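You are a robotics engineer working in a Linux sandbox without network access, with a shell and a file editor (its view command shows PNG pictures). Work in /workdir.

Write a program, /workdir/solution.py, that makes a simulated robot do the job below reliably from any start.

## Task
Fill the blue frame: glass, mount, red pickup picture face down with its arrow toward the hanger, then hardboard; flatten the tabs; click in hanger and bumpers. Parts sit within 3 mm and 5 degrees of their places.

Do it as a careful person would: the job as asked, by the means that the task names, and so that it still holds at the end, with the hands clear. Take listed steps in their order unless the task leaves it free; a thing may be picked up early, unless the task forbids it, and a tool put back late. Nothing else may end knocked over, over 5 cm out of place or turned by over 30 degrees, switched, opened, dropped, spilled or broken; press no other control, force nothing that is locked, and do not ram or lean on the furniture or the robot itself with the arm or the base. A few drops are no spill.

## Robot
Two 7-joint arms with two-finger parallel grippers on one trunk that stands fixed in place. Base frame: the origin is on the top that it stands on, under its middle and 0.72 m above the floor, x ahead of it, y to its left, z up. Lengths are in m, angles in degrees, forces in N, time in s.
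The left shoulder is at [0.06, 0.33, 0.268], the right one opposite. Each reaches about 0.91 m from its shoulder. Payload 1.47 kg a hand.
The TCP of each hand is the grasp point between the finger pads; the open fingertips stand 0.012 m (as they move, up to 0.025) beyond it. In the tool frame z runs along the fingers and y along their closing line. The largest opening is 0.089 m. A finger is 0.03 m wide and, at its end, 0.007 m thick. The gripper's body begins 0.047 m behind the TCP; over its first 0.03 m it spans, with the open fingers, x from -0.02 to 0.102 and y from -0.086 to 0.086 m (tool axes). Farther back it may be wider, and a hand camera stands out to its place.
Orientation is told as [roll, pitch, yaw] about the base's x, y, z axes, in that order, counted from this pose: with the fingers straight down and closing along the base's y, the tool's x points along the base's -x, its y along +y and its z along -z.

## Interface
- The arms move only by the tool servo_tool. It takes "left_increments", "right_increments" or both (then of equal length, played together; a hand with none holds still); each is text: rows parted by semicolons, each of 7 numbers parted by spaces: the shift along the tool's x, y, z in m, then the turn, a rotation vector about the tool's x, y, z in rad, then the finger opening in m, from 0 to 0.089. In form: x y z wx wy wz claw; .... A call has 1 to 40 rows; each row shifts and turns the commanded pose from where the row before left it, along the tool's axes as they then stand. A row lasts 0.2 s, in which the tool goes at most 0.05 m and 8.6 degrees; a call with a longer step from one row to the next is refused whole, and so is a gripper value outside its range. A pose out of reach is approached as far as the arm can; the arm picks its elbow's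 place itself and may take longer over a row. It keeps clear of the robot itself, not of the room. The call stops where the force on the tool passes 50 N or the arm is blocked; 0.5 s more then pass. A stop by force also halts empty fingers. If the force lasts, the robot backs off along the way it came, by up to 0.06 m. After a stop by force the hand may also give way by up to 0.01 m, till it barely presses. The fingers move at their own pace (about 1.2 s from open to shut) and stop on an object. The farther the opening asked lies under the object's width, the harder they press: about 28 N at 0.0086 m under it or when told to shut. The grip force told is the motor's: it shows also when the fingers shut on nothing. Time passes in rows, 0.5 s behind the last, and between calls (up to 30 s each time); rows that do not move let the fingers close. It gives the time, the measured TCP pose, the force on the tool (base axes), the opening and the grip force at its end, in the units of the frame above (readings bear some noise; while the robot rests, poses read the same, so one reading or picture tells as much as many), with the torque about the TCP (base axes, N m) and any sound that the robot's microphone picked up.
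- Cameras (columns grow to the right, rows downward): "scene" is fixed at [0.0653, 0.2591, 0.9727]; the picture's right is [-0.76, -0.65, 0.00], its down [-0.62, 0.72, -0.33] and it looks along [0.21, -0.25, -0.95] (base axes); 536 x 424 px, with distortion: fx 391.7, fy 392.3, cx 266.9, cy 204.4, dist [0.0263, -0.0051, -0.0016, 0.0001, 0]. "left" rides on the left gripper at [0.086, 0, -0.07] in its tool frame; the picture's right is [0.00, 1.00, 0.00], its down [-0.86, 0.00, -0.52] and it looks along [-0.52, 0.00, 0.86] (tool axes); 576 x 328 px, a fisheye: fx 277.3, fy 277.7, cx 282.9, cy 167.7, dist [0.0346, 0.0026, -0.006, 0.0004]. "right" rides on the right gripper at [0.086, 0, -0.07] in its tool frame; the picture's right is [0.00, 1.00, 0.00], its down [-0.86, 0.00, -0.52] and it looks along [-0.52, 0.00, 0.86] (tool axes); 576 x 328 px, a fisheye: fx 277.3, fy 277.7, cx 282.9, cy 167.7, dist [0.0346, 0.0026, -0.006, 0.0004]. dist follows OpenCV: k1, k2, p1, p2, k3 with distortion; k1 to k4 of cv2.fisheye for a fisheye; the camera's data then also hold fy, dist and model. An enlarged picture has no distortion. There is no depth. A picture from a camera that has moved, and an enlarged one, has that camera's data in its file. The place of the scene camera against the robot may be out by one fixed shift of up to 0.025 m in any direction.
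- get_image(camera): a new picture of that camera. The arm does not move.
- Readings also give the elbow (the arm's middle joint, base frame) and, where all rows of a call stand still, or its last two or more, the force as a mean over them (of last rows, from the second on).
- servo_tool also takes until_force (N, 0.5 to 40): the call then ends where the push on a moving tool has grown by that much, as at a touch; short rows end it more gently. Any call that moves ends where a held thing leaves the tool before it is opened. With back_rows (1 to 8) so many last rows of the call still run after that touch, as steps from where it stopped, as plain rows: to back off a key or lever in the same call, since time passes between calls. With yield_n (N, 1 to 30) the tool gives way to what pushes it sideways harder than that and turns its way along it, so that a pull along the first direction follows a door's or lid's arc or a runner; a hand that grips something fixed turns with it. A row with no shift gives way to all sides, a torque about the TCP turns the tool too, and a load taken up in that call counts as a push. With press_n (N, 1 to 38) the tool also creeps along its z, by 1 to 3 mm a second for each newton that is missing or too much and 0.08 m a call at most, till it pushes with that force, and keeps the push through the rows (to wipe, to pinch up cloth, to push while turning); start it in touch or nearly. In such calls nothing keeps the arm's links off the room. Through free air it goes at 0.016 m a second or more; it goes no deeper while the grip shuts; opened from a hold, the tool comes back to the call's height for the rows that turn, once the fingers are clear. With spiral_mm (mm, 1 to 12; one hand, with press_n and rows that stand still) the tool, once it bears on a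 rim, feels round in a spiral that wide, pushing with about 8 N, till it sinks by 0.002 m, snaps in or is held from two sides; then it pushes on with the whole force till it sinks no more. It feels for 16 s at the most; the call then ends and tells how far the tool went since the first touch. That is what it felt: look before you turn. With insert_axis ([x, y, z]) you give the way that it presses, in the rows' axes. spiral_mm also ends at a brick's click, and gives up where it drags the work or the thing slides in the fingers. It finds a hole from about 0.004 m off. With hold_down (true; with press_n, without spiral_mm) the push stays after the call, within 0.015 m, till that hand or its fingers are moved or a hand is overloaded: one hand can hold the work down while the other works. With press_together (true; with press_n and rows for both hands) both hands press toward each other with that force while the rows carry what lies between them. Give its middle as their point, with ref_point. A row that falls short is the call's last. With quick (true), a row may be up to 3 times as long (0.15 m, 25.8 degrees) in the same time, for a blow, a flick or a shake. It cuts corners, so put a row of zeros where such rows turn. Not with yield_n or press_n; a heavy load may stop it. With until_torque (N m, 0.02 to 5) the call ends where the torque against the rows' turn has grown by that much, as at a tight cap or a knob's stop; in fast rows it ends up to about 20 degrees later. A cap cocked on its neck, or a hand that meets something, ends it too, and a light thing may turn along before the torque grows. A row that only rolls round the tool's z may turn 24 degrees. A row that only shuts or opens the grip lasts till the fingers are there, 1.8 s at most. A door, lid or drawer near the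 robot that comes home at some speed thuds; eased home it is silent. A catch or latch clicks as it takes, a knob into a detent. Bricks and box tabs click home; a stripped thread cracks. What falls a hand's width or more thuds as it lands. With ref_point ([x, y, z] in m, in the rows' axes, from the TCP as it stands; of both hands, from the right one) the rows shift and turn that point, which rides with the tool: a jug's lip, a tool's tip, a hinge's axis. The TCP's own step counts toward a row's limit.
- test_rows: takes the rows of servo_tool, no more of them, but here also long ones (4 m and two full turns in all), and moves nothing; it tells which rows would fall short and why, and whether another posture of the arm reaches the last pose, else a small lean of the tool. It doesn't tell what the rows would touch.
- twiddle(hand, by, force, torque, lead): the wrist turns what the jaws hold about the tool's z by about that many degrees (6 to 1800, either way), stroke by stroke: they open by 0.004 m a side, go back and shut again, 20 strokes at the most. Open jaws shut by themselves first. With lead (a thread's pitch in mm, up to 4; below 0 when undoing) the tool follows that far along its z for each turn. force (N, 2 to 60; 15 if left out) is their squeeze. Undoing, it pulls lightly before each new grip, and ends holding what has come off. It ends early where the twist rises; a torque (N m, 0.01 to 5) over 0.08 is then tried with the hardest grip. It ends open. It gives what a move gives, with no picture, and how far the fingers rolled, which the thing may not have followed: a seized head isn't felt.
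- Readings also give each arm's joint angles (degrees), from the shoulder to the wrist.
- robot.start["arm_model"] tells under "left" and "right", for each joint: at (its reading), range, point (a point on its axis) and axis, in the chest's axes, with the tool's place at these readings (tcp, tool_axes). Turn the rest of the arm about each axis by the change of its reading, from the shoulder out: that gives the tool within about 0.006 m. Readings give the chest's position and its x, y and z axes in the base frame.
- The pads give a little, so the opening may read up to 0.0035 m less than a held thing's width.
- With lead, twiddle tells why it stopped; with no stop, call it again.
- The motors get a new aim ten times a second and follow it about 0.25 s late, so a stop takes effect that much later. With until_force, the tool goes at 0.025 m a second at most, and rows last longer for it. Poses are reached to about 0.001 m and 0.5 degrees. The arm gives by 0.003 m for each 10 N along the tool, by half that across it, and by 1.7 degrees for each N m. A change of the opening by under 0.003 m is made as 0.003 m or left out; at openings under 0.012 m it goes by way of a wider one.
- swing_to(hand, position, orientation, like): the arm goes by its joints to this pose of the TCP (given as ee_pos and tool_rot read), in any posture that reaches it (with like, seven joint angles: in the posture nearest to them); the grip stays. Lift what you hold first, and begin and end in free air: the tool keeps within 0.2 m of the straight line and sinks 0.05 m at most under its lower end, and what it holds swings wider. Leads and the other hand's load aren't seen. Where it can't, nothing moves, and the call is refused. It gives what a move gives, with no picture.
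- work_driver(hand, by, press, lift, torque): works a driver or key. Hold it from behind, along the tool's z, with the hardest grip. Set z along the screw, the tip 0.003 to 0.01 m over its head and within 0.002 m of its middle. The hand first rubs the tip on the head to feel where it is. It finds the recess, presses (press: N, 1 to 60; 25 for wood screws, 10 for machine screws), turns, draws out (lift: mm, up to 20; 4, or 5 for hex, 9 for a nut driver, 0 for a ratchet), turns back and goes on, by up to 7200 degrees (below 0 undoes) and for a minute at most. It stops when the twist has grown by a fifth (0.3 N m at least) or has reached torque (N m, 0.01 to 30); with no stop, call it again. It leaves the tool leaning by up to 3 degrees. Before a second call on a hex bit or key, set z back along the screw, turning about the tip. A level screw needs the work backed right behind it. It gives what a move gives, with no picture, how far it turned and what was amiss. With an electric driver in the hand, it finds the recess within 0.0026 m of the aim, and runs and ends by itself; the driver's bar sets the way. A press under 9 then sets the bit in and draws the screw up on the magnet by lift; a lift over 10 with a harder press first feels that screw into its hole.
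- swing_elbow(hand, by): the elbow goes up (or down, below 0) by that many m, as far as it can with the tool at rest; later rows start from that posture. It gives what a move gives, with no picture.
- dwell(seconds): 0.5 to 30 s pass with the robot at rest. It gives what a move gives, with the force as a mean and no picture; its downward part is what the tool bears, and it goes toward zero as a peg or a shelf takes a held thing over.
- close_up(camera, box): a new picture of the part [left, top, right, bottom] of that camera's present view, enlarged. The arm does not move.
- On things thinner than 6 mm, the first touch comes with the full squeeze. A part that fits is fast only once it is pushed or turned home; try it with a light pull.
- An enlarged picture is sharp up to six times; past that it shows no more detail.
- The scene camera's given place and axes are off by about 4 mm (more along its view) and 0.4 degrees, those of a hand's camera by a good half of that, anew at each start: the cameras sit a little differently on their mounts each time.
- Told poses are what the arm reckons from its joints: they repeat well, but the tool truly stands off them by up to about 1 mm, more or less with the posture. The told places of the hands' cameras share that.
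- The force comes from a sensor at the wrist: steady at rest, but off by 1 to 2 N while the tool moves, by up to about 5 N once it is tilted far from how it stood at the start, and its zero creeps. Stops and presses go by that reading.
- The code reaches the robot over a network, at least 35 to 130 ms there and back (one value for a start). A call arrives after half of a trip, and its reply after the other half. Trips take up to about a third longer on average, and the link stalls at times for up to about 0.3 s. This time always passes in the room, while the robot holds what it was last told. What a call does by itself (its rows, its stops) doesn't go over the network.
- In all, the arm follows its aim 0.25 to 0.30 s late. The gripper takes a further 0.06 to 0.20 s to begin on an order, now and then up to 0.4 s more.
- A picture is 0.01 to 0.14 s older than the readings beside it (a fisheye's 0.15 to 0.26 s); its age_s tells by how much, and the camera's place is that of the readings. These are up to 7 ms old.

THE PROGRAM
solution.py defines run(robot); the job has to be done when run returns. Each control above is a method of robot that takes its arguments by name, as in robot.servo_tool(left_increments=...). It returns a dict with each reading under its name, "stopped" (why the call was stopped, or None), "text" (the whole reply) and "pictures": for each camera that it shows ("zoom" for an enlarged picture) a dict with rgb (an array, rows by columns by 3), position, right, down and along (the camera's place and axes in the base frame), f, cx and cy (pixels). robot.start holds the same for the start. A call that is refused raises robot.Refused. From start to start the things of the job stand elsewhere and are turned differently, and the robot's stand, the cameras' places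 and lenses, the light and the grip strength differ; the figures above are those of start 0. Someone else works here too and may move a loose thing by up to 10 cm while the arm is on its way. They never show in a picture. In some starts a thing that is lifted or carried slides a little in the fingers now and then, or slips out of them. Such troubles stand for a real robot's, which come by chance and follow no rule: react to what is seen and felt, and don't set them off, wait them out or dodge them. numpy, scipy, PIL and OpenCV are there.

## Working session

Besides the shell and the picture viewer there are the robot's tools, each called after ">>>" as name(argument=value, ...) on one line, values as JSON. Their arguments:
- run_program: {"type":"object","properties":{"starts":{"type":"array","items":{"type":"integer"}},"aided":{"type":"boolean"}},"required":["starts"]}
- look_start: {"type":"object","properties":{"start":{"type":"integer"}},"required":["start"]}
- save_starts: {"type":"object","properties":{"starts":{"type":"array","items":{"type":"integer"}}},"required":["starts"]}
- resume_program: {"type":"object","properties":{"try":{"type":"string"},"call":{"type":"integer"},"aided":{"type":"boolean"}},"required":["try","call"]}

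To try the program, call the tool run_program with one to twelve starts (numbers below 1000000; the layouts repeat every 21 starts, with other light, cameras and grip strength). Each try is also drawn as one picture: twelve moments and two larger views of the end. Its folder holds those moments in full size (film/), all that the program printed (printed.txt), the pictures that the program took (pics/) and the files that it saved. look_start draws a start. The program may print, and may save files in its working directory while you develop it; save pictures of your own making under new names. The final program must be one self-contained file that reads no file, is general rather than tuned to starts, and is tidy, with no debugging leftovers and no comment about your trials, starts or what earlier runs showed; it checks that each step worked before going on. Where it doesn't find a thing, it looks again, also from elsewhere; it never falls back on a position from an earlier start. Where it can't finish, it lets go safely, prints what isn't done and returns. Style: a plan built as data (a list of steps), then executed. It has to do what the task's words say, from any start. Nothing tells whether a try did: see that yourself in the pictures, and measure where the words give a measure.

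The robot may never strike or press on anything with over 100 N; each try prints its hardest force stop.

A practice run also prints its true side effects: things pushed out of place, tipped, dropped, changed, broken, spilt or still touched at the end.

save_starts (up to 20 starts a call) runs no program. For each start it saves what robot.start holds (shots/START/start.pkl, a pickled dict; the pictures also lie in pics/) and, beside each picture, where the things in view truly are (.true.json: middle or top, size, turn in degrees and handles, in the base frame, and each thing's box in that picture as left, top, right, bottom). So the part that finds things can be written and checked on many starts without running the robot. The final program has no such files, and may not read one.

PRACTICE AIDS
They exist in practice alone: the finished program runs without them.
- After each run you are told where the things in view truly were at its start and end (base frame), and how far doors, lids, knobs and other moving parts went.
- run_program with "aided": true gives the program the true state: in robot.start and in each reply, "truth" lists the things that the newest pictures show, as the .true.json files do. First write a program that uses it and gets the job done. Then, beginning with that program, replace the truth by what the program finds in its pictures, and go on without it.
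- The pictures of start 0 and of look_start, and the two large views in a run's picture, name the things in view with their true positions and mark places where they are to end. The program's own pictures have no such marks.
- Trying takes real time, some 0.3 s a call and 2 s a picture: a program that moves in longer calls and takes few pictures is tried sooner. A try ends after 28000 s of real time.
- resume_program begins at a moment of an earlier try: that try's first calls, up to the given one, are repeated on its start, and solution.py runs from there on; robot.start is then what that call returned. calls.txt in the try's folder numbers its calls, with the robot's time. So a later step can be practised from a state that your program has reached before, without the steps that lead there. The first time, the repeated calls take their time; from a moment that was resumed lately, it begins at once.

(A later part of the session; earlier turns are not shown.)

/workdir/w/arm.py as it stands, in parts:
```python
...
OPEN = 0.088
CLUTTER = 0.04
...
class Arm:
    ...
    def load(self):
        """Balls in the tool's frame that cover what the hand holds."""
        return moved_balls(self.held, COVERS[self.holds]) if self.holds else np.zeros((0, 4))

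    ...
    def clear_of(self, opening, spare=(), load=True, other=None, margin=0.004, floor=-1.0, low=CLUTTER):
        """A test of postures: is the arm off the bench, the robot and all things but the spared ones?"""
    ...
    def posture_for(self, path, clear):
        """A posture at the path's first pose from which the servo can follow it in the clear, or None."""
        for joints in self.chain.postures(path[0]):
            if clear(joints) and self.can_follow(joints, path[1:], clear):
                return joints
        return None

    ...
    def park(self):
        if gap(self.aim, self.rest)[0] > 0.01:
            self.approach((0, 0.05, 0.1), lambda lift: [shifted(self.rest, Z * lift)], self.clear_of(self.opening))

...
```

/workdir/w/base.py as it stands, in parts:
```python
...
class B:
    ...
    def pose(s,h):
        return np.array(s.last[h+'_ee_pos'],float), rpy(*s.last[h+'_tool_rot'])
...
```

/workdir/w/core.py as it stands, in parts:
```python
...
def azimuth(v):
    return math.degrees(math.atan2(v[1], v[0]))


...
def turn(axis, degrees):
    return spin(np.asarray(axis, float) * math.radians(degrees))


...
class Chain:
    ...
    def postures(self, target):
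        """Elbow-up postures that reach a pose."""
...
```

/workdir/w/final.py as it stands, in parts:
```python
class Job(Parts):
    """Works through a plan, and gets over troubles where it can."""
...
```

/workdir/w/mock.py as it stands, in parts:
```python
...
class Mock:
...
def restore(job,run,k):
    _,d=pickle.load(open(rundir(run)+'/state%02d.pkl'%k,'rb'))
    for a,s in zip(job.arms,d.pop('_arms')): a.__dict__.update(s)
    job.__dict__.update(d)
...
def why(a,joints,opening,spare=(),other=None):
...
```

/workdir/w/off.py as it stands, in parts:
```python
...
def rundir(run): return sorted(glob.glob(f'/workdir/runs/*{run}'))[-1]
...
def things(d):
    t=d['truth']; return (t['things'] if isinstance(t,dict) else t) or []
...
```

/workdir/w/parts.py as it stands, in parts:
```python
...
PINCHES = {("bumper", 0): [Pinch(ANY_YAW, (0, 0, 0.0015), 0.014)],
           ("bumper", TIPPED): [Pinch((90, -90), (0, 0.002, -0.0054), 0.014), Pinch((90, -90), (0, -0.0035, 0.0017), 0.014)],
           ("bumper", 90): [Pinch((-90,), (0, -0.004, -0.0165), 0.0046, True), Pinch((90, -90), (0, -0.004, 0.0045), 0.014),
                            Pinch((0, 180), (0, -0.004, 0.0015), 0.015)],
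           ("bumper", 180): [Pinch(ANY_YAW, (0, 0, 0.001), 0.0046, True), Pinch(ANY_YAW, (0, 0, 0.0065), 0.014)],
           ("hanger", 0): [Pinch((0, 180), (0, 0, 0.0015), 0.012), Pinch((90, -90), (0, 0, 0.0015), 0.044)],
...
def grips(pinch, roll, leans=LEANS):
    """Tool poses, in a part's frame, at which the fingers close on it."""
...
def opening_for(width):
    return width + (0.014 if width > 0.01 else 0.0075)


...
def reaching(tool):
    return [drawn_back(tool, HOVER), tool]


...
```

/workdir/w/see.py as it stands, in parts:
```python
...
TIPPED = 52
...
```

```bash
cd /workdir && cat w/job.py
```

```text
# --------------------------------------------------------------------------- the job
TIP = np.array([0, 0, fingertip(0)])
TIP_CORNERS = np.array([TIP + [x, y, 0] for x in (-0.009, 0.009) for y in (-0.0065, 0.0065)])
SHEET_GRIP, SHEET_OPENING = 0.02, 0.028
# Places, along the recess's wall and away from it, at which a sheet's foot is tried; and drags that bed a sheet.
SHEET_SEARCH = np.array([(0, 3.5), (-1.3, 4.5), (1.3, 4.5), (0, 7), (-2.6, 5), (2.6, 5), (-3.9, 5), (3.9, 5), (0, 5)]) / 1000
SHEET_DRAGS = np.array([(0, -5, 0), (0, -5, 0), (3, -3, 0), (-5, -3, 0), (0, 0, 0)]) / 1000
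# Views as (yaw, pitch, sidestep), for the left hand; the right one takes them mirrored.
CALIBRATION_VIEWS = [(90, 20, 0.22), (180, 20, -0.22), (270, 20, 0.22), (180, -10, 0.15), (110, 0, -0.22)]
SURVEY_VIEWS = [(90, 10, 0.27), (180, 10, 0.27), (270, 20, 0.27), (135, -5, 0.27), (180, 15, 0.04), (270, 15, 0.04)]
HOLDING_FORCE = 32
# The way of a fingertip's leading corner, as (inward, up) from a tab's hinge, and the hand's (yaw, pitch, roll) for it.
TAB_TRACK = [(-0.016, 0.035), (-0.016, 0.011), (0.007, 0.011), (0.017, 0.007),
             (0.017, 0.012), (0.017, -0.006), (0.017, 0.035)]
FOLDS = [(yaw, pitch, roll) for pitch in (0, 15, -15) for roll in (0, 15, -15) for yaw in (0, 180)]


def around(yaw, pitch, widths=(0, 20, -20, 40, -40)):
    """Camera angles, from the wished ones outward."""
    return [(yaw + wider, pitch + steeper) for steeper in (0, 10, -10) for wider in widths]


def require(condition, complaint):
    if not condition:
        raise Trouble(complaint)


class Bench(Cell):
    """Knows where the frame and the other things are."""

    def __init__(self, robot):
        super().__init__(robot)
        self.frame = None
        self.views = []
        self.racked, self.laid, self.arrow_side = {}, {}, 1
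        self.folded, self.seated = set(), {}
        self.spots, self.barren = None, []
        self.things["unexplored"] = (BENCH, np.array([0.3, 0.6, RACK_TOP + 0.006]))

    def set_frame(self, frame):
        self.frame = frame
        self.things["frame"] = (frame @ pose([0, 0, -0.01]), np.r_[FRAME_HALF, 0.01])

    def survey(self, arms):
        """Pictures of the bench from above."""
        views = []
        for arm, (yaw, pitch, aside) in itertools.product(arms, SURVEY_VIEWS):
            arm.other.park()
            with contextlib.suppress(NoWay):
                views.append(arm.look(BENCH[:3, 3] + Y * arm.sign * aside, 0.25, 0.42, around(arm.sign * yaw, pitch)))
        require(views, "the hands get no view of the bench")
        return views

    def find_frame(self):
        for arm in self.arms:
            arm.grip(OPEN)
            arm.park()
        rough = spot_frame([View(self.robot.get_image(camera="scene")["pictures"]["scene"])])
        if rough is None:
            rough = spot_frame(self.survey(self.arms))
        require(rough is not None, "the blue frame is not in sight")
        self.set_frame(rough)

    def see_frame(self, arm):
        """Looks at the frame, and around if it is not where it was."""
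        for yaw in (180, 130, 230):
            view = arm.look(self.frame[:3, 3], 0.17, 0.3, around(yaw, 20))
            frame = fit_frame(view, self.frame)
            if frame is not None:
                self.set_frame(frame)
                return view
            rough = spot_frame([arm.wide()], self.frame, (0.25, 0.25))
            if rough is not None:
                self.set_frame(rough if rough[:3, 1] @ self.frame[:3, 1] > 0 else rough @ pose(rotation=turn(Z, 180)))
        raise Trouble("the frame is not to be seen")

    def calibrate(self, side):
        """Finds how a hand's camera sits, and which side of the frame takes the hanger, from the frame's holes."""
        arm = getattr(self, side)
        arm.other.park()
        self.see_frame(arm)
        frame, views = self.frame, []
        for yaw, pitch, aside in CALIBRATION_VIEWS:
            view = arm.look(frame[:3, 3], 0.17, 0.3, around(arm.sign * yaw, pitch), arm.sign * aside)
            views.append((view, fit(FRAME, [view], frame, (0.006, 0.006, 0.002, 0, 0, 2))[0]))
        ways = [([(view, find_holes(view, at @ way)) for view, at in views], frame @ way)
                for way in (pose(), pose(rotation=turn(Z, 180)))]
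        sightings, frame = max(ways, key=lambda way: sum(len(holes) for _, holes in way[0]))
        sightings = [(view, holes) for view, holes in sightings if len(holes) >= 4]
        require(sum(len(holes) > 4 for _, holes in sightings) >= 4, "too few of the frame's holes show")
        frame, arm.correction, sound = calibrate(sightings, frame)
        log('CAL', side, six(frame), six(arm.correction), sound, [len(h) for _, h in sightings])  #DEV
        require(sound, "the views of the frame do not agree")
        self.set_frame(frame)
        for view, _ in views:
            view.camera = view.told @ arm.correction
        self.views += [view for view, _ in views] + self.survey([arm])

    def find_sheets(self):
        """Finds the sheets in their rack and tells them apart; their y is turned to the picture's front."""
        views = self.views = self.views or self.survey(self.arms)
        sheets = spot_sheets(views)
        require(sheets is not None, "the sheets are not in sight")
        sheets = [fit(SHEETS["glass"], views, at, (0.004, 0.002, 0.001, 0, 0, 1.5), at)[0] for at in sheets]
        colours = [edge_colour(views, at) for at in sheets]
        glass = int(np.argmax([green / red for red, green, _ in colours]))
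        hardboard, *papers = sorted(set(range(4)) - {glass}, key=lambda k: colours[k].sum())
        middle = (sheets[papers[0]][:3, 3] + sheets[papers[1]][:3, 3]) / 2 - Z * 0.045
        arm, matches = self.nearest_first(middle)[0], []
        arm.other.park()
        for way in (pose(), pose(rotation=turn(Z, 180))):
            view = arm.look(middle, 0.125, 0.33, around(azimuth((sheets[0] @ way)[:3, 1]), 7))
            matches += [(match, k, side, way) for k in papers for match, side in zip(arrow_match(view, sheets[k]), (1, -1))]
        match, picture, self.arrow_side, way = max(matches, key=lambda m: m[0])
        log('SHEETS', np.round(colours), [round(float(m[0]), 2) for m in matches], [six(s) for s in sheets])  #DEV
        require(match > 0.5, "the arrow on the picture does not show")
        numbers = {"glass": glass, "mount": sum(papers) - picture, "picture": picture, "hardboard": hardboard}
        self.racked = {name: sheets[k] @ way for name, k in numbers.items()}
        for name, at in self.racked.items():
            self.things[name] = (at @ pose([0, 0, -SHEET_WIDTH / 2]), np.array([SHEET_LENGTH, 0.004, SHEET_WIDTH]) / 2)
            self.things["slot for " + name] = (at_height(at, 0), np.array([0.065, 0.022, 0.028]))
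        self.things.pop("unexplored", None)


class Sheets(Bench):
    """Lays the sheets into the frame."""

    def bed(self, name):
        """The height of a sheet's bed over the frame's upper side."""
        return sum(itertools.takewhile(lambda t: t != THICKNESS[name], THICKNESS.values())) - RECESS_DEPTH

    def layings(self, name):
        """Ways (side, lean, last lean) to tip a sheet into the frame; side 1 brings its upper edge to the hanger."""
        sides = [self.arrow_side] if name == "picture" else [self.arrow_side, -self.arrow_side]
        return [(side, *leans) for leans in ((30, 30), (25, 20), (20, 10), (15, 0)) for side in sides]

    def laying(self, name, held, way):
        """Tool poses: over the recess, with the sheet standing in it, and then letting it sink on one finger."""
        (side, lean, last_lean), up = way, self.frame[:3, 2]
        ahead = side * self.frame[:3, 1]
        foot = apply(self.frame, [0, -side * (RECESS_HALF[1] - THICKNESS[name] / 2), self.bed(name)])
        tipping = np.cross(up, ahead)
        standing = placed(turn(tipping, lean) @ basis(ahead, up), [0, 0, -SHEET_WIDTH], foot) @ inverse(held)
        path = [shifted(standing, up * 0.045 + ahead * 0.008), shifted(standing, up * 0.016), standing]
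        finger = np.array([0, math.copysign(SHEET_OPENING / 2, standing[:3, 1] @ ahead), fingertip(SHEET_OPENING)])
        beside = tipping * ((standing[:3, 3] - foot) @ tipping)
        last_tilt = 90 - math.degrees(math.asin((0.012 - self.bed(name)) / SHEET_WIDTH))
        for share in np.linspace(0, 1, 14):
            tilt = lean + 8 + share * (last_tilt - lean - 8)
            edge = foot + SHEET_WIDTH * turn(tipping, tilt) @ up + beside
            path.append(placed(turn(tipping, share * (last_lean - lean)) @ standing[:3, :3],
                               finger - Z * (0.017 - 0.011 * share), edge))
        return path + [shifted(path[-1], ahead * 0.012), shifted(path[-1], ahead * 0.012 + up * 0.05)]

    def outward(self, name):
        """The way along a racked sheet that leads toward the frame."""
        along, place = self.racked[name][:3, 0], self.racked[name][:3, 3]
        return along * np.sign((self.frame[:3, 3] - place) @ along)

    def drawing(self, name, grip):
        """Tool poses that lift a sheet from its slot and draw it out from between the others."""
        return [grip, shifted(grip, Z * 0.05), shifted(grip, Z * 0.05 + self.outward(name) * 0.19)]

    def fetch_sheet(self, name):
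        sheet, out = self.racked[name], self.outward(name)
        arm = self.nearest_first(sheet[:3, 3])[0]
        arm.other.park()
        grips = [placed(downward(azimuth(way)), TIP, sheet[:3, 3] - Z * SHEET_GRIP + out * offset)
                 for offset in (0, 0.012, 0.024) for way in (-out, out)]
        free = arm.clear_of(SHEET_OPENING, spare=["frame", name])
        options = (grip for way in self.layings(name) for grip in grips
                   if arm.posture_for(self.laying(name, inverse(grip) @ sheet, way), free) is not None)
        arm.grip(0.022)
        grip = arm.approach(options, lambda at: [shifted(at, Z * 0.05), *self.drawing(name, at)],
                            arm.clear_of(0.022, spare=[name]))
        view = arm.zoom(sheet[:3, 3], 0.1)
        _, share = fit(SHEETS[name], [view], sheet, (0, 0.002, 0, 0, 0, 0), sheet, [(fingers(0.022), arm.tool)])
        log('RACKED', name, share)  #DEV
        require(share > 0.25, f"the {name} is not in its slot")
        require(not arm.feel(grip, force=4, step=0.004), f"the fingers met something at the {name}")
        arm.grip(0.0)
        require(abs(arm.width - THICKNESS[name]) < 0.0009, f"the fingers did not close on the {name}")
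        arm.holds, arm.held = name, inverse(arm.tool) @ sheet
        self.things.pop(name, None)
        _, lifted, drawn = self.drawing(name, grip)
        arm.move(lifted, step=0.012)
        arm.move(drawn)
        return arm

    def check_sheet(self, arm, side):
        """Measures with the other hand's camera how the sheet lies in the fingers, and where the frame is."""
        sheet = arm.tool @ arm.held
        angles = around(azimuth(side * self.frame[:3, 1]), -5, (0, 15, -15, 30, -30, 45, -45, 60, -60))
        angles += around(azimuth(-side * self.frame[:3, 1]), -35, (0, 20, -20, 40, -40, 60, -60))
        view = arm.other.look(apply(sheet, [0, 0, -0.12]), 0.16, 0.33, angles)
        shape, hand = SHEETS[arm.holds], [(fingers(arm.width), arm.tool)]
        sheet, share = fit(shape, [view], sheet, (0.004, 0.0006, 0.004, 0, 3, 0),
                           pose(apply(arm.tool, TIP), sheet[:3, :3]), hand)
        frame = fit_frame(view, self.frame, hand + [(shape, sheet)])
        log('INHAND', arm.holds, round(share, 2), six(inverse(arm.tool @ arm.held) @ sheet), frame is not None and six(inverse(self.frame) @ frame))  #DEV
        require(share > 0.3, f"the {arm.holds} does not show in the fingers")
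        arm.held = inverse(arm.tool) @ sheet
        require(frame is not None, "the frame has been moved")
        self.set_frame(frame)

    def tip_in(self, arm):
        """Stands the held sheet against one wall of the recess and lets it sink toward the other."""
        name = arm.holds
        way = arm.approach(self.layings(name), lambda way: self.laying(name, arm.held, way),
                           arm.clear_of(SHEET_OPENING, spare=["frame"], load=False))
        self.check_sheet(arm, way[0])
        over, low, standing, *sinking, aside, away = path = self.laying(name, arm.held, way)
        if not arm.can_follow(arm.joints, path, arm.clear_of(SHEET_OPENING, spare=["frame"], load=False)):
            arm.other.park()
        arm.move(over)
        heights, depth = [], -self.bed(name)
        for along, off in SHEET_SEARCH:
            ahead = self.frame[:3, 1] * way[0] * off
            arm.settle(shifted(low, self.frame[:3, 0] * along + ahead), apply(arm.held, [0, 0, -SHEET_WIDTH]))
            touched = arm.feel(shifted(arm.aim, standing[:3, 3] - low[:3, 3] - Z * 0.005), force=2)
            heights.append(arm.tool[2, 3] - standing[2, 3])
            log('STAND', name, way, touched, heights[-1] * 1000)  #DEV
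            if touched and heights[-1] < max(depth - 0.0033, max(heights) - 0.6 * depth):
                break
        else:
            arm.move(over)
            raise Trouble(f"the {name} does not come to stand in the recess")
        arm.move(shifted(arm.aim, -ahead), step=0.001)
        arm.grip(SHEET_OPENING)
        arm.holds, self.laid[name] = None, way[0]
        arm.move(*sinking, step=0.015)
        arm.move(aside, step=0.002)
        arm.move(away)

    def bed_sheet(self, arm, name):
        """Feels whether a sheet's last edge has come down, and drags the sheet off the rim if not."""
        axes = self.frame @ pose(rotation=turn(Z, 90 - 90 * self.laid[name]))

        def plan(angles):
            spots = [placed(axes[:3, :3] @ downward(*angles), TIP, apply(axes, Y * y)) for y in (0.079, 0.051)]
            return [shifted(at, Z * lift) for at in spots for lift in (0.03, -0.012, 0.03)]

        def height(over, deep):
            arm.move(over, shifted(deep, Z * 0.026))
            arm.feel(deep, force=2.5)
            return apply(inverse(axes), apply(arm.tool, TIP))[2]
        arm.grip(0.0)
        angles = [(yaw, 0, roll) for roll in (0, 15, -15) for yaw in (0, 180)]
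        over_rim, rim, _, over, deep, _ = plan(arm.approach(angles, plan, arm.clear_of(0.0, spare=["frame"])))
        level = height(over_rim, rim) + self.bed(name) + THICKNESS[name]
        arm.move(over_rim)
        for drag in SHEET_DRAGS:
            rise = height(over, deep) - level
            log('RISE', name, round(rise * 1000, 1))  #DEV
            if rise < 0.0015:
                break
            arm.press(5, axes[:3, :3] @ drag)
            arm.back_off(Z * 0.015)
        arm.move(over)
        require(-0.0025 < rise < 0.0015, f"the {name} does not lie flat in the recess")

    def lay_sheet(self, name):
        if name not in self.laid:
            self.tip_in(next((arm for arm in self.arms if arm.holds == name), None) or self.fetch_sheet(name))
        self.with_either_arm(self.frame[:3, 3], lambda arm: self.bed_sheet(arm, name))

    def check_arrow(self):
        view = self.with_either_arm(self.frame[:3, 3], self.see_frame)
        right, wrong = arrow_match(view, self.frame @ pose([0, SHEET_WIDTH / 2, self.bed("picture")], basis(-Z, Y)))
        log('ARROW', right, wrong)  #DEV
        require(right > max(wrong, 0.4), "the picture shows no arrow toward the hanger")

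    def return_sheet(self, arm):
        """Stands the held sheet back in its slot."""
        name = arm.holds
        arm.other.park()
        *_, over, home = arm.approach([self.drawing(name, self.racked[name] @ inverse(arm.held))[::-1]], lambda path: path,
                                      arm.clear_of(0.022, spare=[name], load=False))
        arm.move(over, step=0.02)
        arm.feel(home)
        arm.grip(0.022)
        arm.holds = None
        arm.move(over)


class Tabs(Sheets):
    """Folds the tabs down with one hand while the other holds the frame."""

    def folding(self, number, way):
        """Tool poses that take a fingertip's corner round a tab's hinge and then down on the tab."""
        tab = self.frame @ TABS[number]
        rotation = tab[:3, :3] @ downward(*way)
        corner = max(TIP_CORNERS * [way[1] != 0, 1, 1], key=lambda corner: rotation @ corner @ (2 * tab[:3, 1] - tab[:3, 2]))
        return [placed(rotation, corner, apply(tab, [0, y, z])) for y, z in TAB_TRACK]

    def holding(self, way):
        """Tool poses that put the shut fingers on the hardboard, leaning outward."""
        bearing, lean, yaw = way
        spot = apply(self.frame, np.clip(0.06 * heading(bearing) @ self.frame[:3, :3], [-0.055, -0.03, 0], [0.055, 0.03, 0]))
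        at = placed(turn(heading(bearing + 90), lean) @ downward(bearing + yaw), TIP, spot)
        return [shifted(at, Z * lift) for lift in (0.05, 0.012, -0.008)]

    def hold_frame(self, holder, numbers):
        """Presses on the hardboard so that the other hand has room at these tabs."""
        def leaves_room(way):
            joints = holder.posture_for(self.holding(way)[::-1], holder.clear_of(0.0, spare=["frame"]))
            if joints is None:
                return False
            clear = holder.other.clear_of(0.0, spare=["frame"], other=(joints, 0.0), margin=0.008)
            return all(any(holder.other.posture_for(self.folding(number, fold), clear) is not None for fold in FOLDS)
                       for number in numbers)
        ways = [(holder.sign * 90 + swing, lean, yaw)
                for lean in (20, 30) for swing in (0, 25, -25, 50, -50) for yaw in (90, -90)]
        holder.grip(0.0)
        way = holder.approach(filter(leaves_room, ways), self.holding, holder.clear_of(0.0, spare=["frame"]))
        _, low, deep = self.holding(way)
        holder.move(low)
        require(holder.feel(deep), "the hardboard is not under the fingers")
        holder.hold_down(HOLDING_FORCE)

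    def fold_tab(self, arm, number):
        """Pushes a tab over, presses it down, and feels whether it stays flat."""
        def height():
            return apply(inverse(self.frame @ TABS[number]) @ arm.tool, TIP_CORNERS)[:, 2].min()
        way = arm.approach(FOLDS, lambda way: self.folding(number, way), arm.clear_of(0.0, spare=["frame"]))
        _, start, tilted, low, over, flat, away = self.folding(number, way)
        arm.move(start, step=0.012)
        require(arm.other.force[2] > HOLDING_FORCE / 2, "the frame is not held down")
        arm.shove(tilted)
        arm.shove(low)
        arm.back_off(over[:3, 3] - arm.aim[:3, 3])
        for force, allowed in ((30, 0.001), (42, 0.0022)):
            require(arm.feel(flat), "a tab is not under the fingers")
            arm.bear_down(24)
            require(height() < 0.005, "a tab does not give")
            arm.bear_down(force)
            arm.back_off(over[:3, 3] - arm.aim[:3, 3])
            arm.feel(flat, force=2.5)
            log('TAB', number, way, force, round(height() * 1000, 1), arm.other.force)  #DEV
            if height() < allowed:
                self.folded.add(number)
            arm.back_off(over[:3, 3] - arm.aim[:3, 3])
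            if number in self.folded:
                break
        arm.move(away)

    def check_tabs(self):
        """Keeps as folded only those tabs that show on the hardboard."""
        arm = self.right
        arm.other.park()
        arm.grip(OPEN)
        view = self.see_frame(arm)
        log('TABS', [int(tab_shows(view, self.frame @ tab)) for tab in TABS], six(self.frame))  #DEV
        self.folded = {number for number in self.folded if tab_shows(view, self.frame @ TABS[number])}

    def flatten_tabs(self):
        order = sorted(range(len(TABS)), key=lambda number: (self.frame @ TABS[number])[1, 3])
        for arm, numbers in ((self.left, order[3:]), (self.right, order[:3])):
            self.check_tabs()
            numbers = [number for number in numbers if number not in self.folded]
            if numbers:
                arm.park()
                arm.grip(0.0)
                self.hold_frame(arm.other, numbers)
                for number in numbers:
                    self.fold_tab(arm, number)
                arm.other.back_off(Z * 0.06)
        self.check_tabs()
        self.robot.say('tab', 'frame')  #DEV
        require(len(self.folded) == len(TABS), "not all tabs lie flat")
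```

```bash
cd /workdir && cat w/mock.py w/ed.py w/make.py w/build.py w/sm.py w/main_dev.py w/m12.py; ls runs | tail -20
```

```text
# kinematic stand-in for the robot, for planning tests
import os; os.environ['MORE']='job parts final'
exec(open('/workdir/w/off.py').read())
QUIET=True
def log(*a):
    if not QUIET: print(*a)
class Refused(Exception): pass
class Mock:
    Refused=Refused
    def __init__(s,start,read=None):
        s.start=dict(start); s.tag=''; s.n=0
        if read: s.start.update(read)
        s.r={k:v for k,v in s.start.items() if k!='pictures'}; s.r['stopped']=None
        s.ch={h:Chain(start['arm_model'][h],pose(start['chest position'],np.array(start['chest axes']).T)) for h in('left','right')}
        for h in s.ch: s.set(h,np.array(s.r[h+'_joint angles'],float))
        s.start.update(s.r)
    def set(s,h,q,T=None):
        T=s.ch[h].forward(q)[0] if T is None else T
        s.r=dict(s.r); s.r[h+'_joint angles']=q; s.r[h+'_ee_pos']=T[:3,3].copy(); s.r[h+'_tool_rot']=Rotation.from_matrix(T[:3,:3]@TOOL_DOWN.T).as_euler('xyz',degrees=True); s.r['T'+h]=T
    def say(s,*a): pass
    def swing_to(s,hand,position,orientation,like):
        T=pose(position,Rotation.from_euler('xyz',orientation,degrees=True).as_matrix()@TOOL_DOWN); s.n+=1
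        s.set(hand,np.array(like),T); s.r['stopped']=None; return s.r
    def test_rows(s,**k): return {'text':'ok'}
    def servo_tool(s,**k):
        s.n+=1
        for h in s.ch:
            if h+'_increments' in k:
                T=s.r['T'+h]; path=[]
                for row in k[h+'_increments'].split(';'):
                    v=np.array(row.split(),float); T=T@nudge(v); path.append(T)
                q=s.ch[h].follow(s.r[h+'_joint angles'],path)
                if q is None: s.r=dict(s.r,stopped='fell short (mock)'); return s.r
                s.set(h,q[-1],T); s.r[h+'_grip_width']=v[6]
        s.r['stopped']=None; return s.r
def restore(job,run,k):
    _,d=pickle.load(open(rundir(run)+'/state%02d.pkl'%k,'rb'))
    for a,s in zip(job.arms,d.pop('_arms')): a.__dict__.update(s)
    job.__dict__.update(d)
def shot(n): return pickle.load(open(f'/workdir/shots/{n}/start.pkl','rb'))
def why(a,joints,opening,spare=(),other=None):
    boxes={n:b for n,b in a.cell.things.items() if n not in spare}
    upper,lower,tips=a.bulk(joints,opening); partner=np.vstack(a.other.bulk(*(other or (a.other.joints,a.other.opening)))[:2])
    links,outer=np.vstack([upper,lower]),np.vstack([lower,tips])
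    g=dict(low=(lower[:,2]-lower[:,3]).min()-CLUTTER,body=box_gap(np.vstack([upper,outer]),ROBOT_BODY)-.006,bases=ball_gap(outer,a.cell.bases)-.006,sh=ball_gap(outer[2:],upper[-1:]),partner=ball_gap(np.vstack([upper,outer]),partner)-.004,
      side=-1 if ((np.abs(links[:,1])+links[:,3]>0.58)&(links[:,2]-links[:,3]<0.42)).any() else 1)
    for n,b in boxes.items(): g['L'+n]=box_gap(links,[b])-.008; g['T'+n]=box_gap(tips,[b])-.004
    return {k:round(float(v)*1000,1) for k,v in g.items() if v<0}
def sub(f,a,b,n=1):
    s=open(f'/workdir/w/{f}.py').read(); assert s.count(a)>=1,(f,a); assert n!=1 or s.count(a)==1,(f,a,s.count(a)); open(f'/workdir/w/{f}.py','w').write(s.replace(a,b))
def swap(f,start,end,new):
    s=open(f'/workdir/w/{f}.py').read(); a=s.index(start); b=s.index(end,a) if end else len(s); open(f'/workdir/w/{f}.py','w').write(s[:a]+new+s[b:])
# final build
import ast,re,collections
src=open('/workdir/w/head.txt').read()+''.join(open(f'/workdir/w/{f}.py').read() for f in ('core','see','arm','job','parts','final','main_final'))
src='\n'.join(l for l in src.split('\n') if not l.rstrip().endswith('#DEV'))
open('/workdir/solution.py','w').write(src); tree=ast.parse(src)
words=collections.Counter(re.findall(r'[A-Za-z_]\w*',src))
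for n in ast.walk(tree):
    names=[n.name] if isinstance(n,(ast.FunctionDef,ast.ClassDef)) else [n.id] if isinstance(n,ast.Name) and isinstance(n.ctx,ast.Store) else [a.asname or a.name for a in n.names] if isinstance(n,(ast.Import,ast.ImportFrom)) else [n.attr] if isinstance(n,ast.Attribute) and isinstance(n.ctx,ast.Store) else []
    for x in names:
        if words[x]<2 and x!='_': print('unused',x)
    if isinstance(n,ast.FunctionDef):
        st={m.id for m in ast.walk(n) if isinstance(m,ast.Name) and isinstance(m.ctx,ast.Store)}|{a.arg for a in n.args.args}
        ld={m.id for m in ast.walk(n) if isinstance(m,ast.Name) and isinstance(m.ctx,ast.Load)}
        if st-ld-{'_','self'}: print('unused local',n.name,st-ld-{'_','self'})
for w in('log','six','traceback','truth','say','pickle','open','DEV'):
    for l in src.split('\n'):
        if re.search(r'(?<![\w.])'+w+r'[(.]|\.'+w+r'\b(?<!np\.log)',l) and 'np.log' not in l: print('?',l.strip()[:100])
L=src.split('\n'); print(len(L),'lines, longest',max(map(len,L)),'over 130:',sum(len(l)>130 for l in L))
# build.py [RUN STEP] : development build, optionally resuming at a step of a run
import sys,base64,glob,re,os
src=''.join(open(f'/workdir/w/{f}.py').read() for f in ('core','see','arm','job','parts','final','dev'))
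res=None
if len(sys.argv)>2:
    d=sorted(glob.glob(f'/workdir/runs/*{sys.argv[1]}'))[-1]; k=int(sys.argv[2])
    import pickle; st=pickle.load(open(f'{d}/state{k:02d}.pkl','rb')); old=int(os.path.basename(d)[:3])<=34
    res=base64.b64encode(pickle.dumps((st[0]+(old and k>7),st[1]))).decode()
    L=open(d+'/log.txt').read().split('\n'); l=[l for l in L if l.startswith(f'STEP {k} ')][0]
    n=int(re.search(r'call (\d+)',l).group(1))
    end=[l for l in L if l.startswith('END calls')]
    total=len(open(d+'/calls.txt').read().strip().split('\n'))
    off=total-int(end[0].split()[2]) if end else int(os.environ.get('OFF',0))
    print(os.path.basename(d),l.strip(),'=> resume call',n+off)
src+=f'\nRESUME={res!r}\n'+open(os.environ.get('MAIN','/workdir/w/main_dev.py')).read()
open('/workdir/solution.py','w').write(src); compile(src,'s','exec')
# sm.py RUNPREFIX : troubles and statistics
import sys,glob,re,collections
for d in sorted(glob.glob(f'/workdir/runs/{sys.argv[1]}*'),key=lambda d:int(d.split('start')[1])):
    L=open(d+'/log.txt').read().split('\n'); step=''; out=[]; pegs=[]; stands=collections.Counter()
    for l in L:
        if l.startswith('STEP'): step=l.split()[1]
        if l.startswith(('TROUBLE','LOST','Traceback','NOTE')): out.append(f'  [{step}] '+l[:170])
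        if l.startswith('PEG'): stands['p'+step]+=1
        if l.startswith('STAND'): stands['s'+step]+=1
        if l.startswith('#') and re.search(r"w [\d.]+ q \[[^]]*\] (\{[^}]*\})? *[a-zA-Z]{2}",l) and 'TOUCH' not in l: out.append(f'  [{step}] STOP '+l.split()[0]+' '+re.sub(r'.* q \[[^]]*\]','',l)[:130])
    print(d.split('/')[-1],'reached',step,{k:v for k,v in stands.items() if v>1}); print('\n'.join(dict.fromkeys(out))) if out else 0


def dump(job):
    d={k:v for k,v in job.__dict__.items() if k not in('robot','readings','left','right','arms','lenses','bases','views')}
    d['_arms']=[{k:getattr(a,k) for k in('correction','holds','held','opening')} for a in job.arms]
    return d
def run(robot):
    robot=Spy(robot); job=Job(robot); first=0
    if RESUME:
        import base64
        first,d=pickle.loads(base64.b64decode(RESUME))
        for a,s in zip(job.arms,d.pop('_arms')): a.__dict__.update(s)
        job.__dict__.update(d)
    for k,(name,*step) in enumerate(PLAN):
        if k<first: continue
        log('STEP',k,name,'call',robot.n,'t',robot.last['t']); robot.tag=name
        pickle.dump((k,dump(job)),open('state%02d.pkl'%k,'wb'))
        try: bad=job.attempt(*step)
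        except Exception as e:
            log(traceback.format_exc()); bad=repr(e)
        if bad: print('FAILED',name,bad); job.let_go(); break
    log('END calls',robot.n)
# blind search next to a wall: number of tries
import sys; sys.argv=['x','lib']
exec(open('/workdir/w/m6.py').read())
job,T=world(16); pinch=PINCHES['bumper',0][0]; op=0.028; rng=np.random.default_rng(0)
for P in ([0.214,-0.2027],[0.35,-0.25]):
    part=pose([*P,0.006]); G=list(grips(pinch,0)); ok={}
    for a in job.arms[::-1]:
        a.grip(op); clear=a.clear_of(op,margin=0.002,low=0.02); ok[a]={id(g) for g in G if a.posture_for(reaching(part@g),clear) is not None}
    print(P,[len(v) for v in ok.values()])
    for b in range(0,360,20):
        touches=[]; n=0; res='none'
        def hits(t):
            B=moved_balls(t,finger_balls(op)); B=B[B[:,2]-B[:,3]<0.014]
            return ((B[:,:3]-part[:3,3])@heading(b)+B[:,3]>0.0095).any()
        for a in ok:
            for _ in range(16):
                c=[g for g in promising(G,part,op,touches) if id(g) in ok[a]]
                if not c: break
                t=part@c[0]; n+=1
                if not hits(t): res=a.side; break
                s=0
                while hits(drawn_back(t,s)): s+=0.0005
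                t=shifted(drawn_back(t,s),rng.normal(size=3)*0.0004); h=moved_balls(t,finger_balls(op))[:,2].min(); touches.append((h-0.002,moved_balls(shifted(part@c[0],rng.normal(size=3)*0.0003),finger_balls(op))))
            if res!='none': break
        print(b,res[0],n,sum(not hits(part@g) for g in G if any(id(g) in v for v in ok.values())),end=' | ')
    print()
047_start147
047_start153
047_start159
047_start163
047_start164
047_start166
048_start159
049_start210
049_start211
049_start212
049_start213
049_start214
049_start215
049_start216
049_start217
049_start218
049_start219
050_start211
050_start218
051_start218
```

```bash
cd /workdir && python w/make.py && cat w/m6.py && cat w/core.py
```

```text
1803 lines, longest 125 over 130: 0
# look feasibility for every part
import sys; A=sys.argv[1:]; sys.argv=sys.argv[:1]; __name__='x'
exec(open('/workdir/w/m1.py').read())
class V:
    def __init__(s,a): s.camera=a.tool@CAMERA_MOUNT; s.side=a.side; s.eye=s.camera[:3,3]
    def leave_out(s,b): return s
Arm.zoom=lambda a,*x:V(a)
def find_part(kind,views,spot):
    d=[unit(spot-v.eye) for v in views]
    return views[0].side[0].upper()+' '.join('%d/%d'%(azimuth(x),math.degrees(math.acos(-x[2]))) for x in d), min(math.degrees(math.acos(min(1,a@b))) for a,b in itertools.combinations(d,2))
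if A[0]!='lib':
 for n in map(int,A):
    job,T=world(n); P=[t for t in T if 'hanger' in t['name']][:1]+[t for t in T if 'bumper' in t['name']][:4]
    for k,t in enumerate(P): job.things['loose %d'%k]=(pose([*t['centre'][:2],0]),np.array([0.005,0.005,0.015]))
    out=[]; t0=time.time()
    for k,t in enumerate(P):
        c=np.array(t['centre'])*[1,1,0]
        try:
            s,sp=job.examine(t['name'].split()[1],c); out.append('%d'%sp if sp>30 else '%d %s %s'%(sp,c[:2],s))
        except NoWay: out.append('FAIL %s'%c[:2])
    print(n,out,'%.0fs'%(time.time()-t0),flush=True)
import collections
import contextlib
import itertools
import math
import time

import cv2
import numpy as np
from scipy.ndimage import gaussian_filter1d, maximum_filter1d
from scipy.optimize import least_squares
from scipy.spatial.distance import cdist
from scipy.spatial.transform import Rotation

# --------------------------------------------------------------------------- poses
X, Y, Z = np.eye(3)
TOOL_DOWN = np.diag([-1.0, 1.0, -1.0])


class Trouble(Exception):
    """A step did not work."""


class NoWay(Trouble):
    """An arm cannot get to a place."""


def unit(v):
    return np.asarray(v, float) / np.linalg.norm(v)


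def wrap(degrees):
    return (degrees + 180.0) % 360.0 - 180.0


def azimuth(v):
    return math.degrees(math.atan2(v[1], v[0]))


def heading(degrees):
    return np.array([math.cos(math.radians(degrees)), math.sin(math.radians(degrees)), 0.0])


def spin(vector):
    """The rotation matrix of a rotation vector."""
    return cv2.Rodrigues(np.asarray(vector, float))[0]


def turn(axis, degrees):
    return spin(np.asarray(axis, float) * math.radians(degrees))


def rotvec(rotation):
    return Rotation.from_matrix(rotation).as_rotvec()


def pose(place=(0, 0, 0), rotation=np.eye(3)):
    result = np.eye(4)
    result[:3, :3], result[:3, 3] = rotation, place
    return result


def nudge(six):
    return pose(six[:3], spin(six[3:6]))


def inverse(a):
    return pose(-a[:3, :3].T @ a[:3, 3], a[:3, :3].T)


def apply(a, points):
    return np.asarray(points, float) @ a[:3, :3].T + a[:3, 3]


def shifted(a, by):
    return pose(a[:3, 3] + by, a[:3, :3])


def at_height(a, z):
    return pose([a[0, 3], a[1, 3], z], a[:3, :3])


def turned(a, axis, degrees, about):
    rotation = turn(axis, degrees)
    return pose(about + rotation @ (a[:3, 3] - about), rotation @ a[:3, :3])


def basis(y, z):
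    """The rotation with these y and z axes."""
    return np.array([np.cross(y, z), y, z]).T


def placed(rotation, local, place):
    """The pose with this rotation that puts its own point `local` at `place`."""
    return pose(np.asarray(place, float) - rotation @ np.asarray(local, float), rotation)


def downward(yaw, pitch=0.0, roll=0.0):
    """Fingers down, the camera looking toward `yaw`; a positive pitch steepens its view."""
    return turn(Z, yaw) @ turn(Y, pitch) @ turn(X, roll) @ TOOL_DOWN


def gap(a, b):
    """Distance and angle (degrees) between two poses."""
    return np.linalg.norm(a[:3, 3] - b[:3, 3]), math.degrees(np.linalg.norm(rotvec(a[:3, :3].T @ b[:3, :3])))


def between(a, b, step, degrees):
    """Even steps from pose a (left out) to pose b."""
    distance, angle = gap(a, b)
    count = max(1, math.ceil(distance / step - 1e-6), math.ceil(angle / degrees - 1e-6))
    whole = rotvec(a[:3, :3].T @ b[:3, :3])
    return [pose(a[:3, 3] + (b[:3, 3] - a[:3, 3]) * s, a[:3, :3] @ spin(whole * s))
            for s in np.arange(1, count + 1) / count]


# --------------------------------------------------------------------------- pictures
CAMERA_MOUNT = pose([0.086, 0.0, -0.07], turn(Y, -31.2) @ turn(Z, 90))


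class View:
    """A picture with the camera that took it."""

    def __init__(self, picture, correction=np.eye(4)):
        self.rgb = np.asarray(picture["rgb"])
        axes = np.array([picture["right"], picture["down"], picture["along"]], float).T
        self.told = pose(picture["position"], Rotation.from_matrix(axes).as_matrix())
        self.camera = self.told @ correction
        self.lens = np.array([[picture["f"], 0, picture["cx"]],
                              [0, picture.get("fy", picture["f"]), picture["cy"]], [0, 0, 1.0]])
        self.model = picture.get("model")
        self.dist = np.array(picture["dist"], float) if self.model else None
        self.free = np.ones(self.rgb.shape[:2], np.uint8)

    @property
    def eye(self):
        return self.camera[:3, 3]

    def project(self, points, camera=None):
        points = np.asarray(points, float)
        local = apply(inverse(self.camera if camera is None else camera), points.reshape(-1, 3))
        flat = local[:, :2] / np.maximum(local[:, 2:], 1e-4)
        radius = np.maximum(np.linalg.norm(flat, axis=1, keepdims=True), 1e-9)
        if self.model == "fisheye":
            angle = np.arctan(radius)
            flat = flat / radius * angle * np.polyval([*self.dist[::-1], 1], angle ** 2)
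        elif self.model:
            flat = flat * np.polyval([self.dist[1], self.dist[0], 1], np.minimum(radius, 1.5) ** 2)
        return (flat * np.diag(self.lens)[:2] + self.lens[:2, 2]).reshape(points.shape[:-1] + (2,))

    def ray(self, pixels):
        pixels = np.asarray(pixels, float)
        flat = pixels.reshape(-1, 1, 2)
        if self.model == "fisheye":
            flat = cv2.fisheye.undistortPoints(flat, self.lens, self.dist)
        else:
            flat = cv2.undistortPoints(flat, self.lens, self.dist)
        rays = np.c_[flat.reshape(-1, 2), np.ones(len(flat))] @ self.camera[:3, :3].T
        return (rays / np.linalg.norm(rays, axis=1, keepdims=True)).reshape(pixels.shape[:-1] + (3,))

    def on_plane(self, pixels, point, normal=Z):
        rays = self.ray(pixels)
        return self.eye + rays * (((point - self.eye) @ normal) / (rays @ normal))[..., None]

    def leave_out(self, balls):
        """Marks what lies behind these balls (x, y, z, radius) as unseen."""
        height, width = self.free.shape
        rays = self.ray(np.dstack(np.meshgrid(np.arange(2, width, 4), np.arange(2, height, 4))))
        middles = balls[:, :3] - self.eye
        grazing = np.sqrt(np.maximum(np.sum(middles ** 2, 1) - (balls[:, 3] + 0.003) ** 2, 0))
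        self.free = cv2.resize(np.all(rays @ middles.T < grazing, axis=2).astype(np.uint8), (width, height))
        return self

    def inside(self, pixels, margin=2):
        bounded = np.clip(pixels, margin, np.array(self.free.shape[::-1]) - 1 - margin)
        return np.all(bounded == pixels, axis=-1) & (self.free[bounded[..., 1].astype(int), bounded[..., 0].astype(int)] > 0)

    def sample(self, pixels):
        """Colours at a two-dimensional array of pixels."""
        pixels = np.asarray(pixels, np.float32)
        return cv2.remap(self.rgb.astype(np.float32), pixels[..., 0], pixels[..., 1], cv2.INTER_LINEAR,
                         borderMode=cv2.BORDER_REPLICATE)

    def scale(self, point):
        """Pixels to the metre at a point."""
        return self.lens[0, 0] / apply(inverse(self.camera), point)[2]


# --------------------------------------------------------------------------- kinematics
class Chain:
    """One arm's kinematics, from the robot's own model."""

    def __init__(self, model, chest):
        self.zero = np.array(model["at"], float)
        self.limits = np.array(model["range"], float)
        self.points = apply(chest, model["point"])
        self.axes = np.array([unit(a) for a in model["axis"]]) @ chest[:3, :3].T
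        self.tool = chest @ pose(model["tcp"], Rotation.from_matrix(np.array(model["tool_axes"]).T).as_matrix())

    def forward(self, joints):
        """The tool's pose, and a point on each joint's axis with that axis."""
        rotation, shift, points, axes = np.eye(3), np.zeros(3), [], []
        for point, axis, angle in zip(self.points, self.axes, np.radians(joints - self.zero)):
            points.append(rotation @ point + shift)
            axes.append(rotation @ axis)
            rotation = rotation @ spin(axis * angle)
            shift = points[-1] - rotation @ point
        return pose(shift, rotation) @ self.tool, np.array(points), np.array(axes)

    def solve(self, joints, target, rounds, free=np.ones(7)):
        """The least change of the free joints that reaches the target, or None."""
        joints = np.array(joints, float)
        for _ in range(rounds):
            tool, points, axes = self.forward(joints)
            error = np.r_[target[:3, 3] - tool[:3, 3], 0.3 * rotvec(target[:3, :3] @ tool[:3, :3].T)]
            if np.linalg.norm(error) < 5e-4:
                return joints
            jacobian = np.vstack([np.cross(axes, tool[:3, 3] - points).T, 0.3 * axes.T]) * free
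            change = jacobian.T @ np.linalg.solve(jacobian @ jacobian.T + 1e-5 * np.eye(6), error)
            joints += np.degrees(change) * min(1.0, 0.6 / np.abs(change).max())
        return None

    def room(self, joints):
        """Degrees left to the nearest joint limit."""
        return min((joints - self.limits[:, 0]).min(), (self.limits[:, 1] - joints).min())

    def follow(self, joints, path):
        """The postures that the servo takes along a path of poses, or None where it would fall short."""
        postures, here = [], self.forward(joints)[0]
        for target in path:
            for here in between(here, target, 0.025, 10.0):
                before, joints = joints, self.solve(joints, here, 6)
                if joints is None or self.room(joints) < 3 or np.abs(joints - before).max() > 35:
                    return None
                postures.append(joints)
        return postures

    def postures(self, target):
        """Elbow-up postures that reach a pose."""
        found = []
        wrist = apply(target, [0, 0, -0.25]) - self.points[0]
        for swivel in (0, 20, -20):
            seed = np.array([azimuth(wrist) * self.axes[0][2] - 0.8 * swivel, -10, swivel, 125, 0, 70, 0.0])
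            tool = self.forward(seed)[0]
            seed[6] = np.degrees(rotvec(target[:3, :3] @ tool[:3, :3].T) @ self.forward(seed)[2][6])
            joints = self.solve(seed, target, 30, np.array([1, 1, 0, 1, 1, 1, 1.0]))
            if joints is not None and self.room(wrap(joints)) > 4:
                found.append(wrap(joints))
        return found
```

```bash
cd /workdir && ls runs/049_start211 runs/049_start211/film; cat runs/049_start211/printed.txt; ls runs/050_start211
```

```text
runs/049_start211:
calls.txt
film
film.png
pics
printed.txt
solution.py

runs/049_start211/film:
00_0s.png
01_35s.png
02_89s.png
03_150s.png
04_214s.png
05_299s.png
06_458s.png
07_633s.png
08_781s.png
09_915s.png
10_1131s.png
11_1321s.png
Stopped, as the bumper is out of the fingers' reach. Not done: click in the bumper 1; click in the bumper 2; click in the bumper 3; click in the bumper 4; take the hands away.
calls.txt
film
film.png
log.txt
p003.pkl
p005.pkl
p007.pkl
p009.pkl
p011.pkl
p013.pkl
p015.pkl
p017.pkl
p019.pkl
p021.pkl
p023.pkl
p025.pkl
p027.pkl
p030.pkl
p032.pkl
p034.pkl
p036.pkl
p038.pkl
p040.pkl
p042.pkl
p044.pkl
p046.pkl
p048.pkl
p050.pkl
p052.pkl
p054.pkl
p056.pkl
p060.pkl
p070.pkl
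p095.pkl
p105.pkl
p127.pkl
p137.pkl
p157.pkl
p161.pkl
p171.pkl
p192.pkl
p263.pkl
p334.pkl
p338.pkl
p341.pkl
p344.pkl
p348.pkl
p355.pkl
p359.pkl
p367.pkl
p368.pkl
p393.pkl
p397.pkl
p401.pkl
p407.pkl
p413.pkl
p414.pkl
p435.pkl
p439.pkl
p441.pkl
p445.pkl
p451.pkl
p452.pkl
p475.pkl
p477.pkl
p479.pkl
p483.pkl
p489.pkl
p490.pkl
p515.pkl
p517.pkl
p519.pkl
p523.pkl
p529.pkl
p530.pkl
pics
printed.txt
solution.py
start.pkl
state00.pkl
state01.pkl
state02.pkl
state03.pkl
state04.pkl
state05.pkl
state06.pkl
state07.pkl
state08.pkl
state09.pkl
state10.pkl
state11.pkl
state12.pkl
state13.pkl
state14.pkl
state15.pkl
state16.pkl
```

```bash
cd /workdir && cat w/m1.py; cat > w/m13.py <<'E'
# reach of a part at a spot, with various parking poses of the other arm
exec(open('/workdir/w/mock.py').read())
st=pickle.load(open(rundir('050_start211')+'/start.pkl','rb'))
job=Job(Mock(st)); restore(job,'050_start211',12)
for a in job.arms: a.aim=a.tool; a.opening=OPEN; a.park()
print({k:(np.round(v[0][:3,3],3),round(azimuth(v[0][:3,0]))) for k,v in job.things.items()})
pinch=PINCHES['bumper',0][0]; op=opening_for(pinch.width)
part=pose([0.146,-0.341,0.0]); G=list(grips(pinch,0))
for roll in (0,180,TIPPED):
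  for pinch in PINCHES['bumper',roll]:
    G=list(grips(pinch,roll)); op=opening_for(pinch.width)
    part=pose([0.146,-0.341,0.006 if roll==0 else 0.003],turn(X,roll))
    for a in job.arms:
        c=collections.Counter(); n=0
        clear=a.clear_of(op,margin=0.002,low=CLUTTER/2)
        for g in G:
            if a.posture_for(reaching(part@g),clear) is not None: n+=1; continue
            P=a.chain.postures(part@g)
            if not P: c['ik']+=1; continue
            w=min((why(a,j,op) for j in P),key=len); w.pop('low',0); c[tuple(w)]+=1
        print(roll,pinch.width,a.side,len(G),n,c.most_common(6))
E
python w/m13.py
```

```text
# planning feasibility of the parts for all layouts
exec(open('/workdir/w/mock.py').read())
import json
FLIP=int(os.environ.get('FLIP',0))
def truths(n):
    T={}
    for m in (n,n+21):
      for f in glob.glob(f'/workdir/shots/{m}/pics/*.true.json'):
        d=json.load(open(f)); d=d['things'] if isinstance(d,dict) else d
        for t in d: T[(t['name'],tuple(t['centre']))]=t
      if sum('bumper' in k[0] for k in T)>=4 and any('hanger' in k[0] for k in T): break
    return list(T.values())
def world(n):
    T=truths(n); job=Parts(Mock(shot(n))); job.things.pop('unexplored')
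    f=[t for t in T if 'frame' in t['name']][0]; job.set_frame(pose([*f['centre'][:2],0.02],turn(Z,f['yaw']+180)))
    for k,x in enumerate((0.332,0.294,0.256,0.218)): job.things['slot %d'%k]=(pose([x,0.285,0],turn(Z,90)),np.array([0.065,0.022,0.028]))
    for a in job.arms: a.park()
    return job,T
if __name__=='__main__':
  for n in map(int,sys.argv[1:]) if sys.argv[1:] else range(21):
    job,T=world(n); P=[t for t in T if 'hanger' in t['name']][:1]+[t for t in T if 'bumper' in t['name']][:4]
    for k,t in enumerate(P): job.things['loose %d'%k]=(pose([*t['centre'][:2],0]),np.array([0.005,0.005,0.015]))
    out=[]; t0=time.time()
    for k,(t,name) in enumerate(zip(P,SEATS)):
        kind=t['name'].split()[1]; c=np.array(t['centre'])
        for flip in ((0,180) if t['tilt']==90 and FLIP else (0,)):
            roll=t['tilt']; part=placed(turn(Z,t['yaw']+flip)@turn(X,roll),[0,0,0.0015],c); stage='look'
            try:
                a=job.nearest_first(c)[0]; a.holds=a.other.holds=None; a.other.park(); a.grip(OPEN)
                a.look=lambda point,radius,distance,angles,aside=0,a=a:(setattr(a,'zoom',lambda *x:type('V',(),dict(leave_out=lambda s,b:s,camera=a.tool@CAMERA_MOUNT))()),Arm.look(a,point,radius,distance,angles,aside))[1]
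                seen=[]; find_part=lambda kind,views,spot:seen.extend(round(azimuth(v.camera[:3,2])) for v in views)
                job.examine(a,kind,c*[1,1,0])
                stage='pick'; op=PINCHES[kind,roll][3]; a.grip(op); opts=pinches(kind,roll)
                p=a.approach(opts,lambda p:[drawn_back(part@p,b) for b in (.045,0)],a.clear_of(op,['loose %d'%k],margin=0.002))
                i=[o is p for o in opts].index(True)//len(PINCHES[kind,roll][0])
                a.grip(PINCHES[kind,roll][2]); a.holds,a.held=kind,inverse(p); m=''
                if roll:
                    stage='meet'; tool,opts=job.meeting(a); a.approach([tool],lambda at:[at,drawn_back(at,.06)],a.clear_of(a.width)); part2=tool@a.held; b=a.other; b.grip(0.028)
                    stage='take'; p=b.approach(opts,lambda p:[drawn_back(part2@p,x) for x in (.045,0)],b.clear_of(0.028,margin=0.002)); b.holds,b.held=kind,inverse(p); b.grip(0.013)
                    m='z%.2f'%part2[2,3]; stage='leave'; a.holds=None; a.grip(a.width+.014); a.move(drawn_back(a.aim,.06)); a.park(); a=b
                for nm in ([name] if kind=='hanger' else list(SEATS)[1:] if i else [name]):
                    stage='insert '+nm; a.look=None
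                    a.approach(PINCHES[kind,0][0],lambda yaw:job.inserting(a,nm,yaw),a.clear_of(0.028,spare=['frame'],load=False))
                a.holds=None; a.grip(0.0); stage='press'
                a.approach(azimuth(job.frame[:3,0])+np.array(PINCHES[kind,0][0]),lambda yaw:[placed(downward(yaw),TIP,apply(job.seat(name,0),Z*(PART_TOP+l))) for l in (.025,-.004)],a.clear_of(0.0,spare=['frame']))
                spread=min(abs(wrap(x-y)) for x,y in itertools.combinations(seen,2))
                out.append('%s%d%s%s'%(kind[0],i,m,'' if spread>60 else '(%d)'%spread))
            except Trouble as e: out.append('FAIL %s %s %s r%d'%(kind,stage,c[:2],roll))
        del job.things['loose %d'%k]
    print(n,out,'%.0fs'%(time.time()-t0),flush=True)
{'frame': (array([0.29, 0.01, 0.01]), -90), 'slot for glass': (array([0.33, 0.28, 0.  ]), -90), 'slot for mount': (array([0.29, 0.28, 0.  ]), -90), 'slot for picture': (array([0.26, 0.28, 0.  ]), -90), 'slot for hardboard': (array([0.22, 0.28, 0.  ]), -90), 'loose bumper 0': (array([ 0.17, -0.28,  0.  ]), 0), 'loose bumper 1': (array([ 0.33, -0.33,  0.  ]), 0), 'loose bumper 2': (array([ 0.38, -0.18,  0.  ]), 0), 'loose bumper 3': (array([ 0.41, -0.02,  0.  ]), 0)}
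0 0.014 left 600 13 [(('bases', 'partner'), 219), ('ik', 192), (('bases',), 89), (('body', 'bases', 'partner'), 85), ((), 2)]
0 0.014 right 600 12 [('ik', 566), (('bases', 'sh'), 16), (('bases',), 6)]
180 0.0046 left 168 0 [(('bases', 'partner'), 111), ('ik', 28), (('body', 'bases', 'partner'), 21), (('bases',), 8)]
180 0.0046 right 168 0 [('ik', 168)]
180 0.014 left 408 1 [(('bases', 'partner'), 177), ('ik', 116), (('body', 'bases', 'partner'), 57), (('bases',), 56), ((), 1)]
180 0.014 right 408 2 [('ik', 398), (('bases', 'sh'), 4), (('bases',), 2), ((), 2)]
52 0.014 left 2 0 [(('bases', 'partner'), 1), (('body', 'bases', 'partner'), 1)]
52 0.014 right 2 0 [('ik', 2)]
52 0.014 left 34 0 [('ik', 14), (('bases', 'partner'), 12), (('body', 'bases', 'partner'), 6), (('bases',), 2)]
52 0.014 right 34 0 [('ik', 34)]
```

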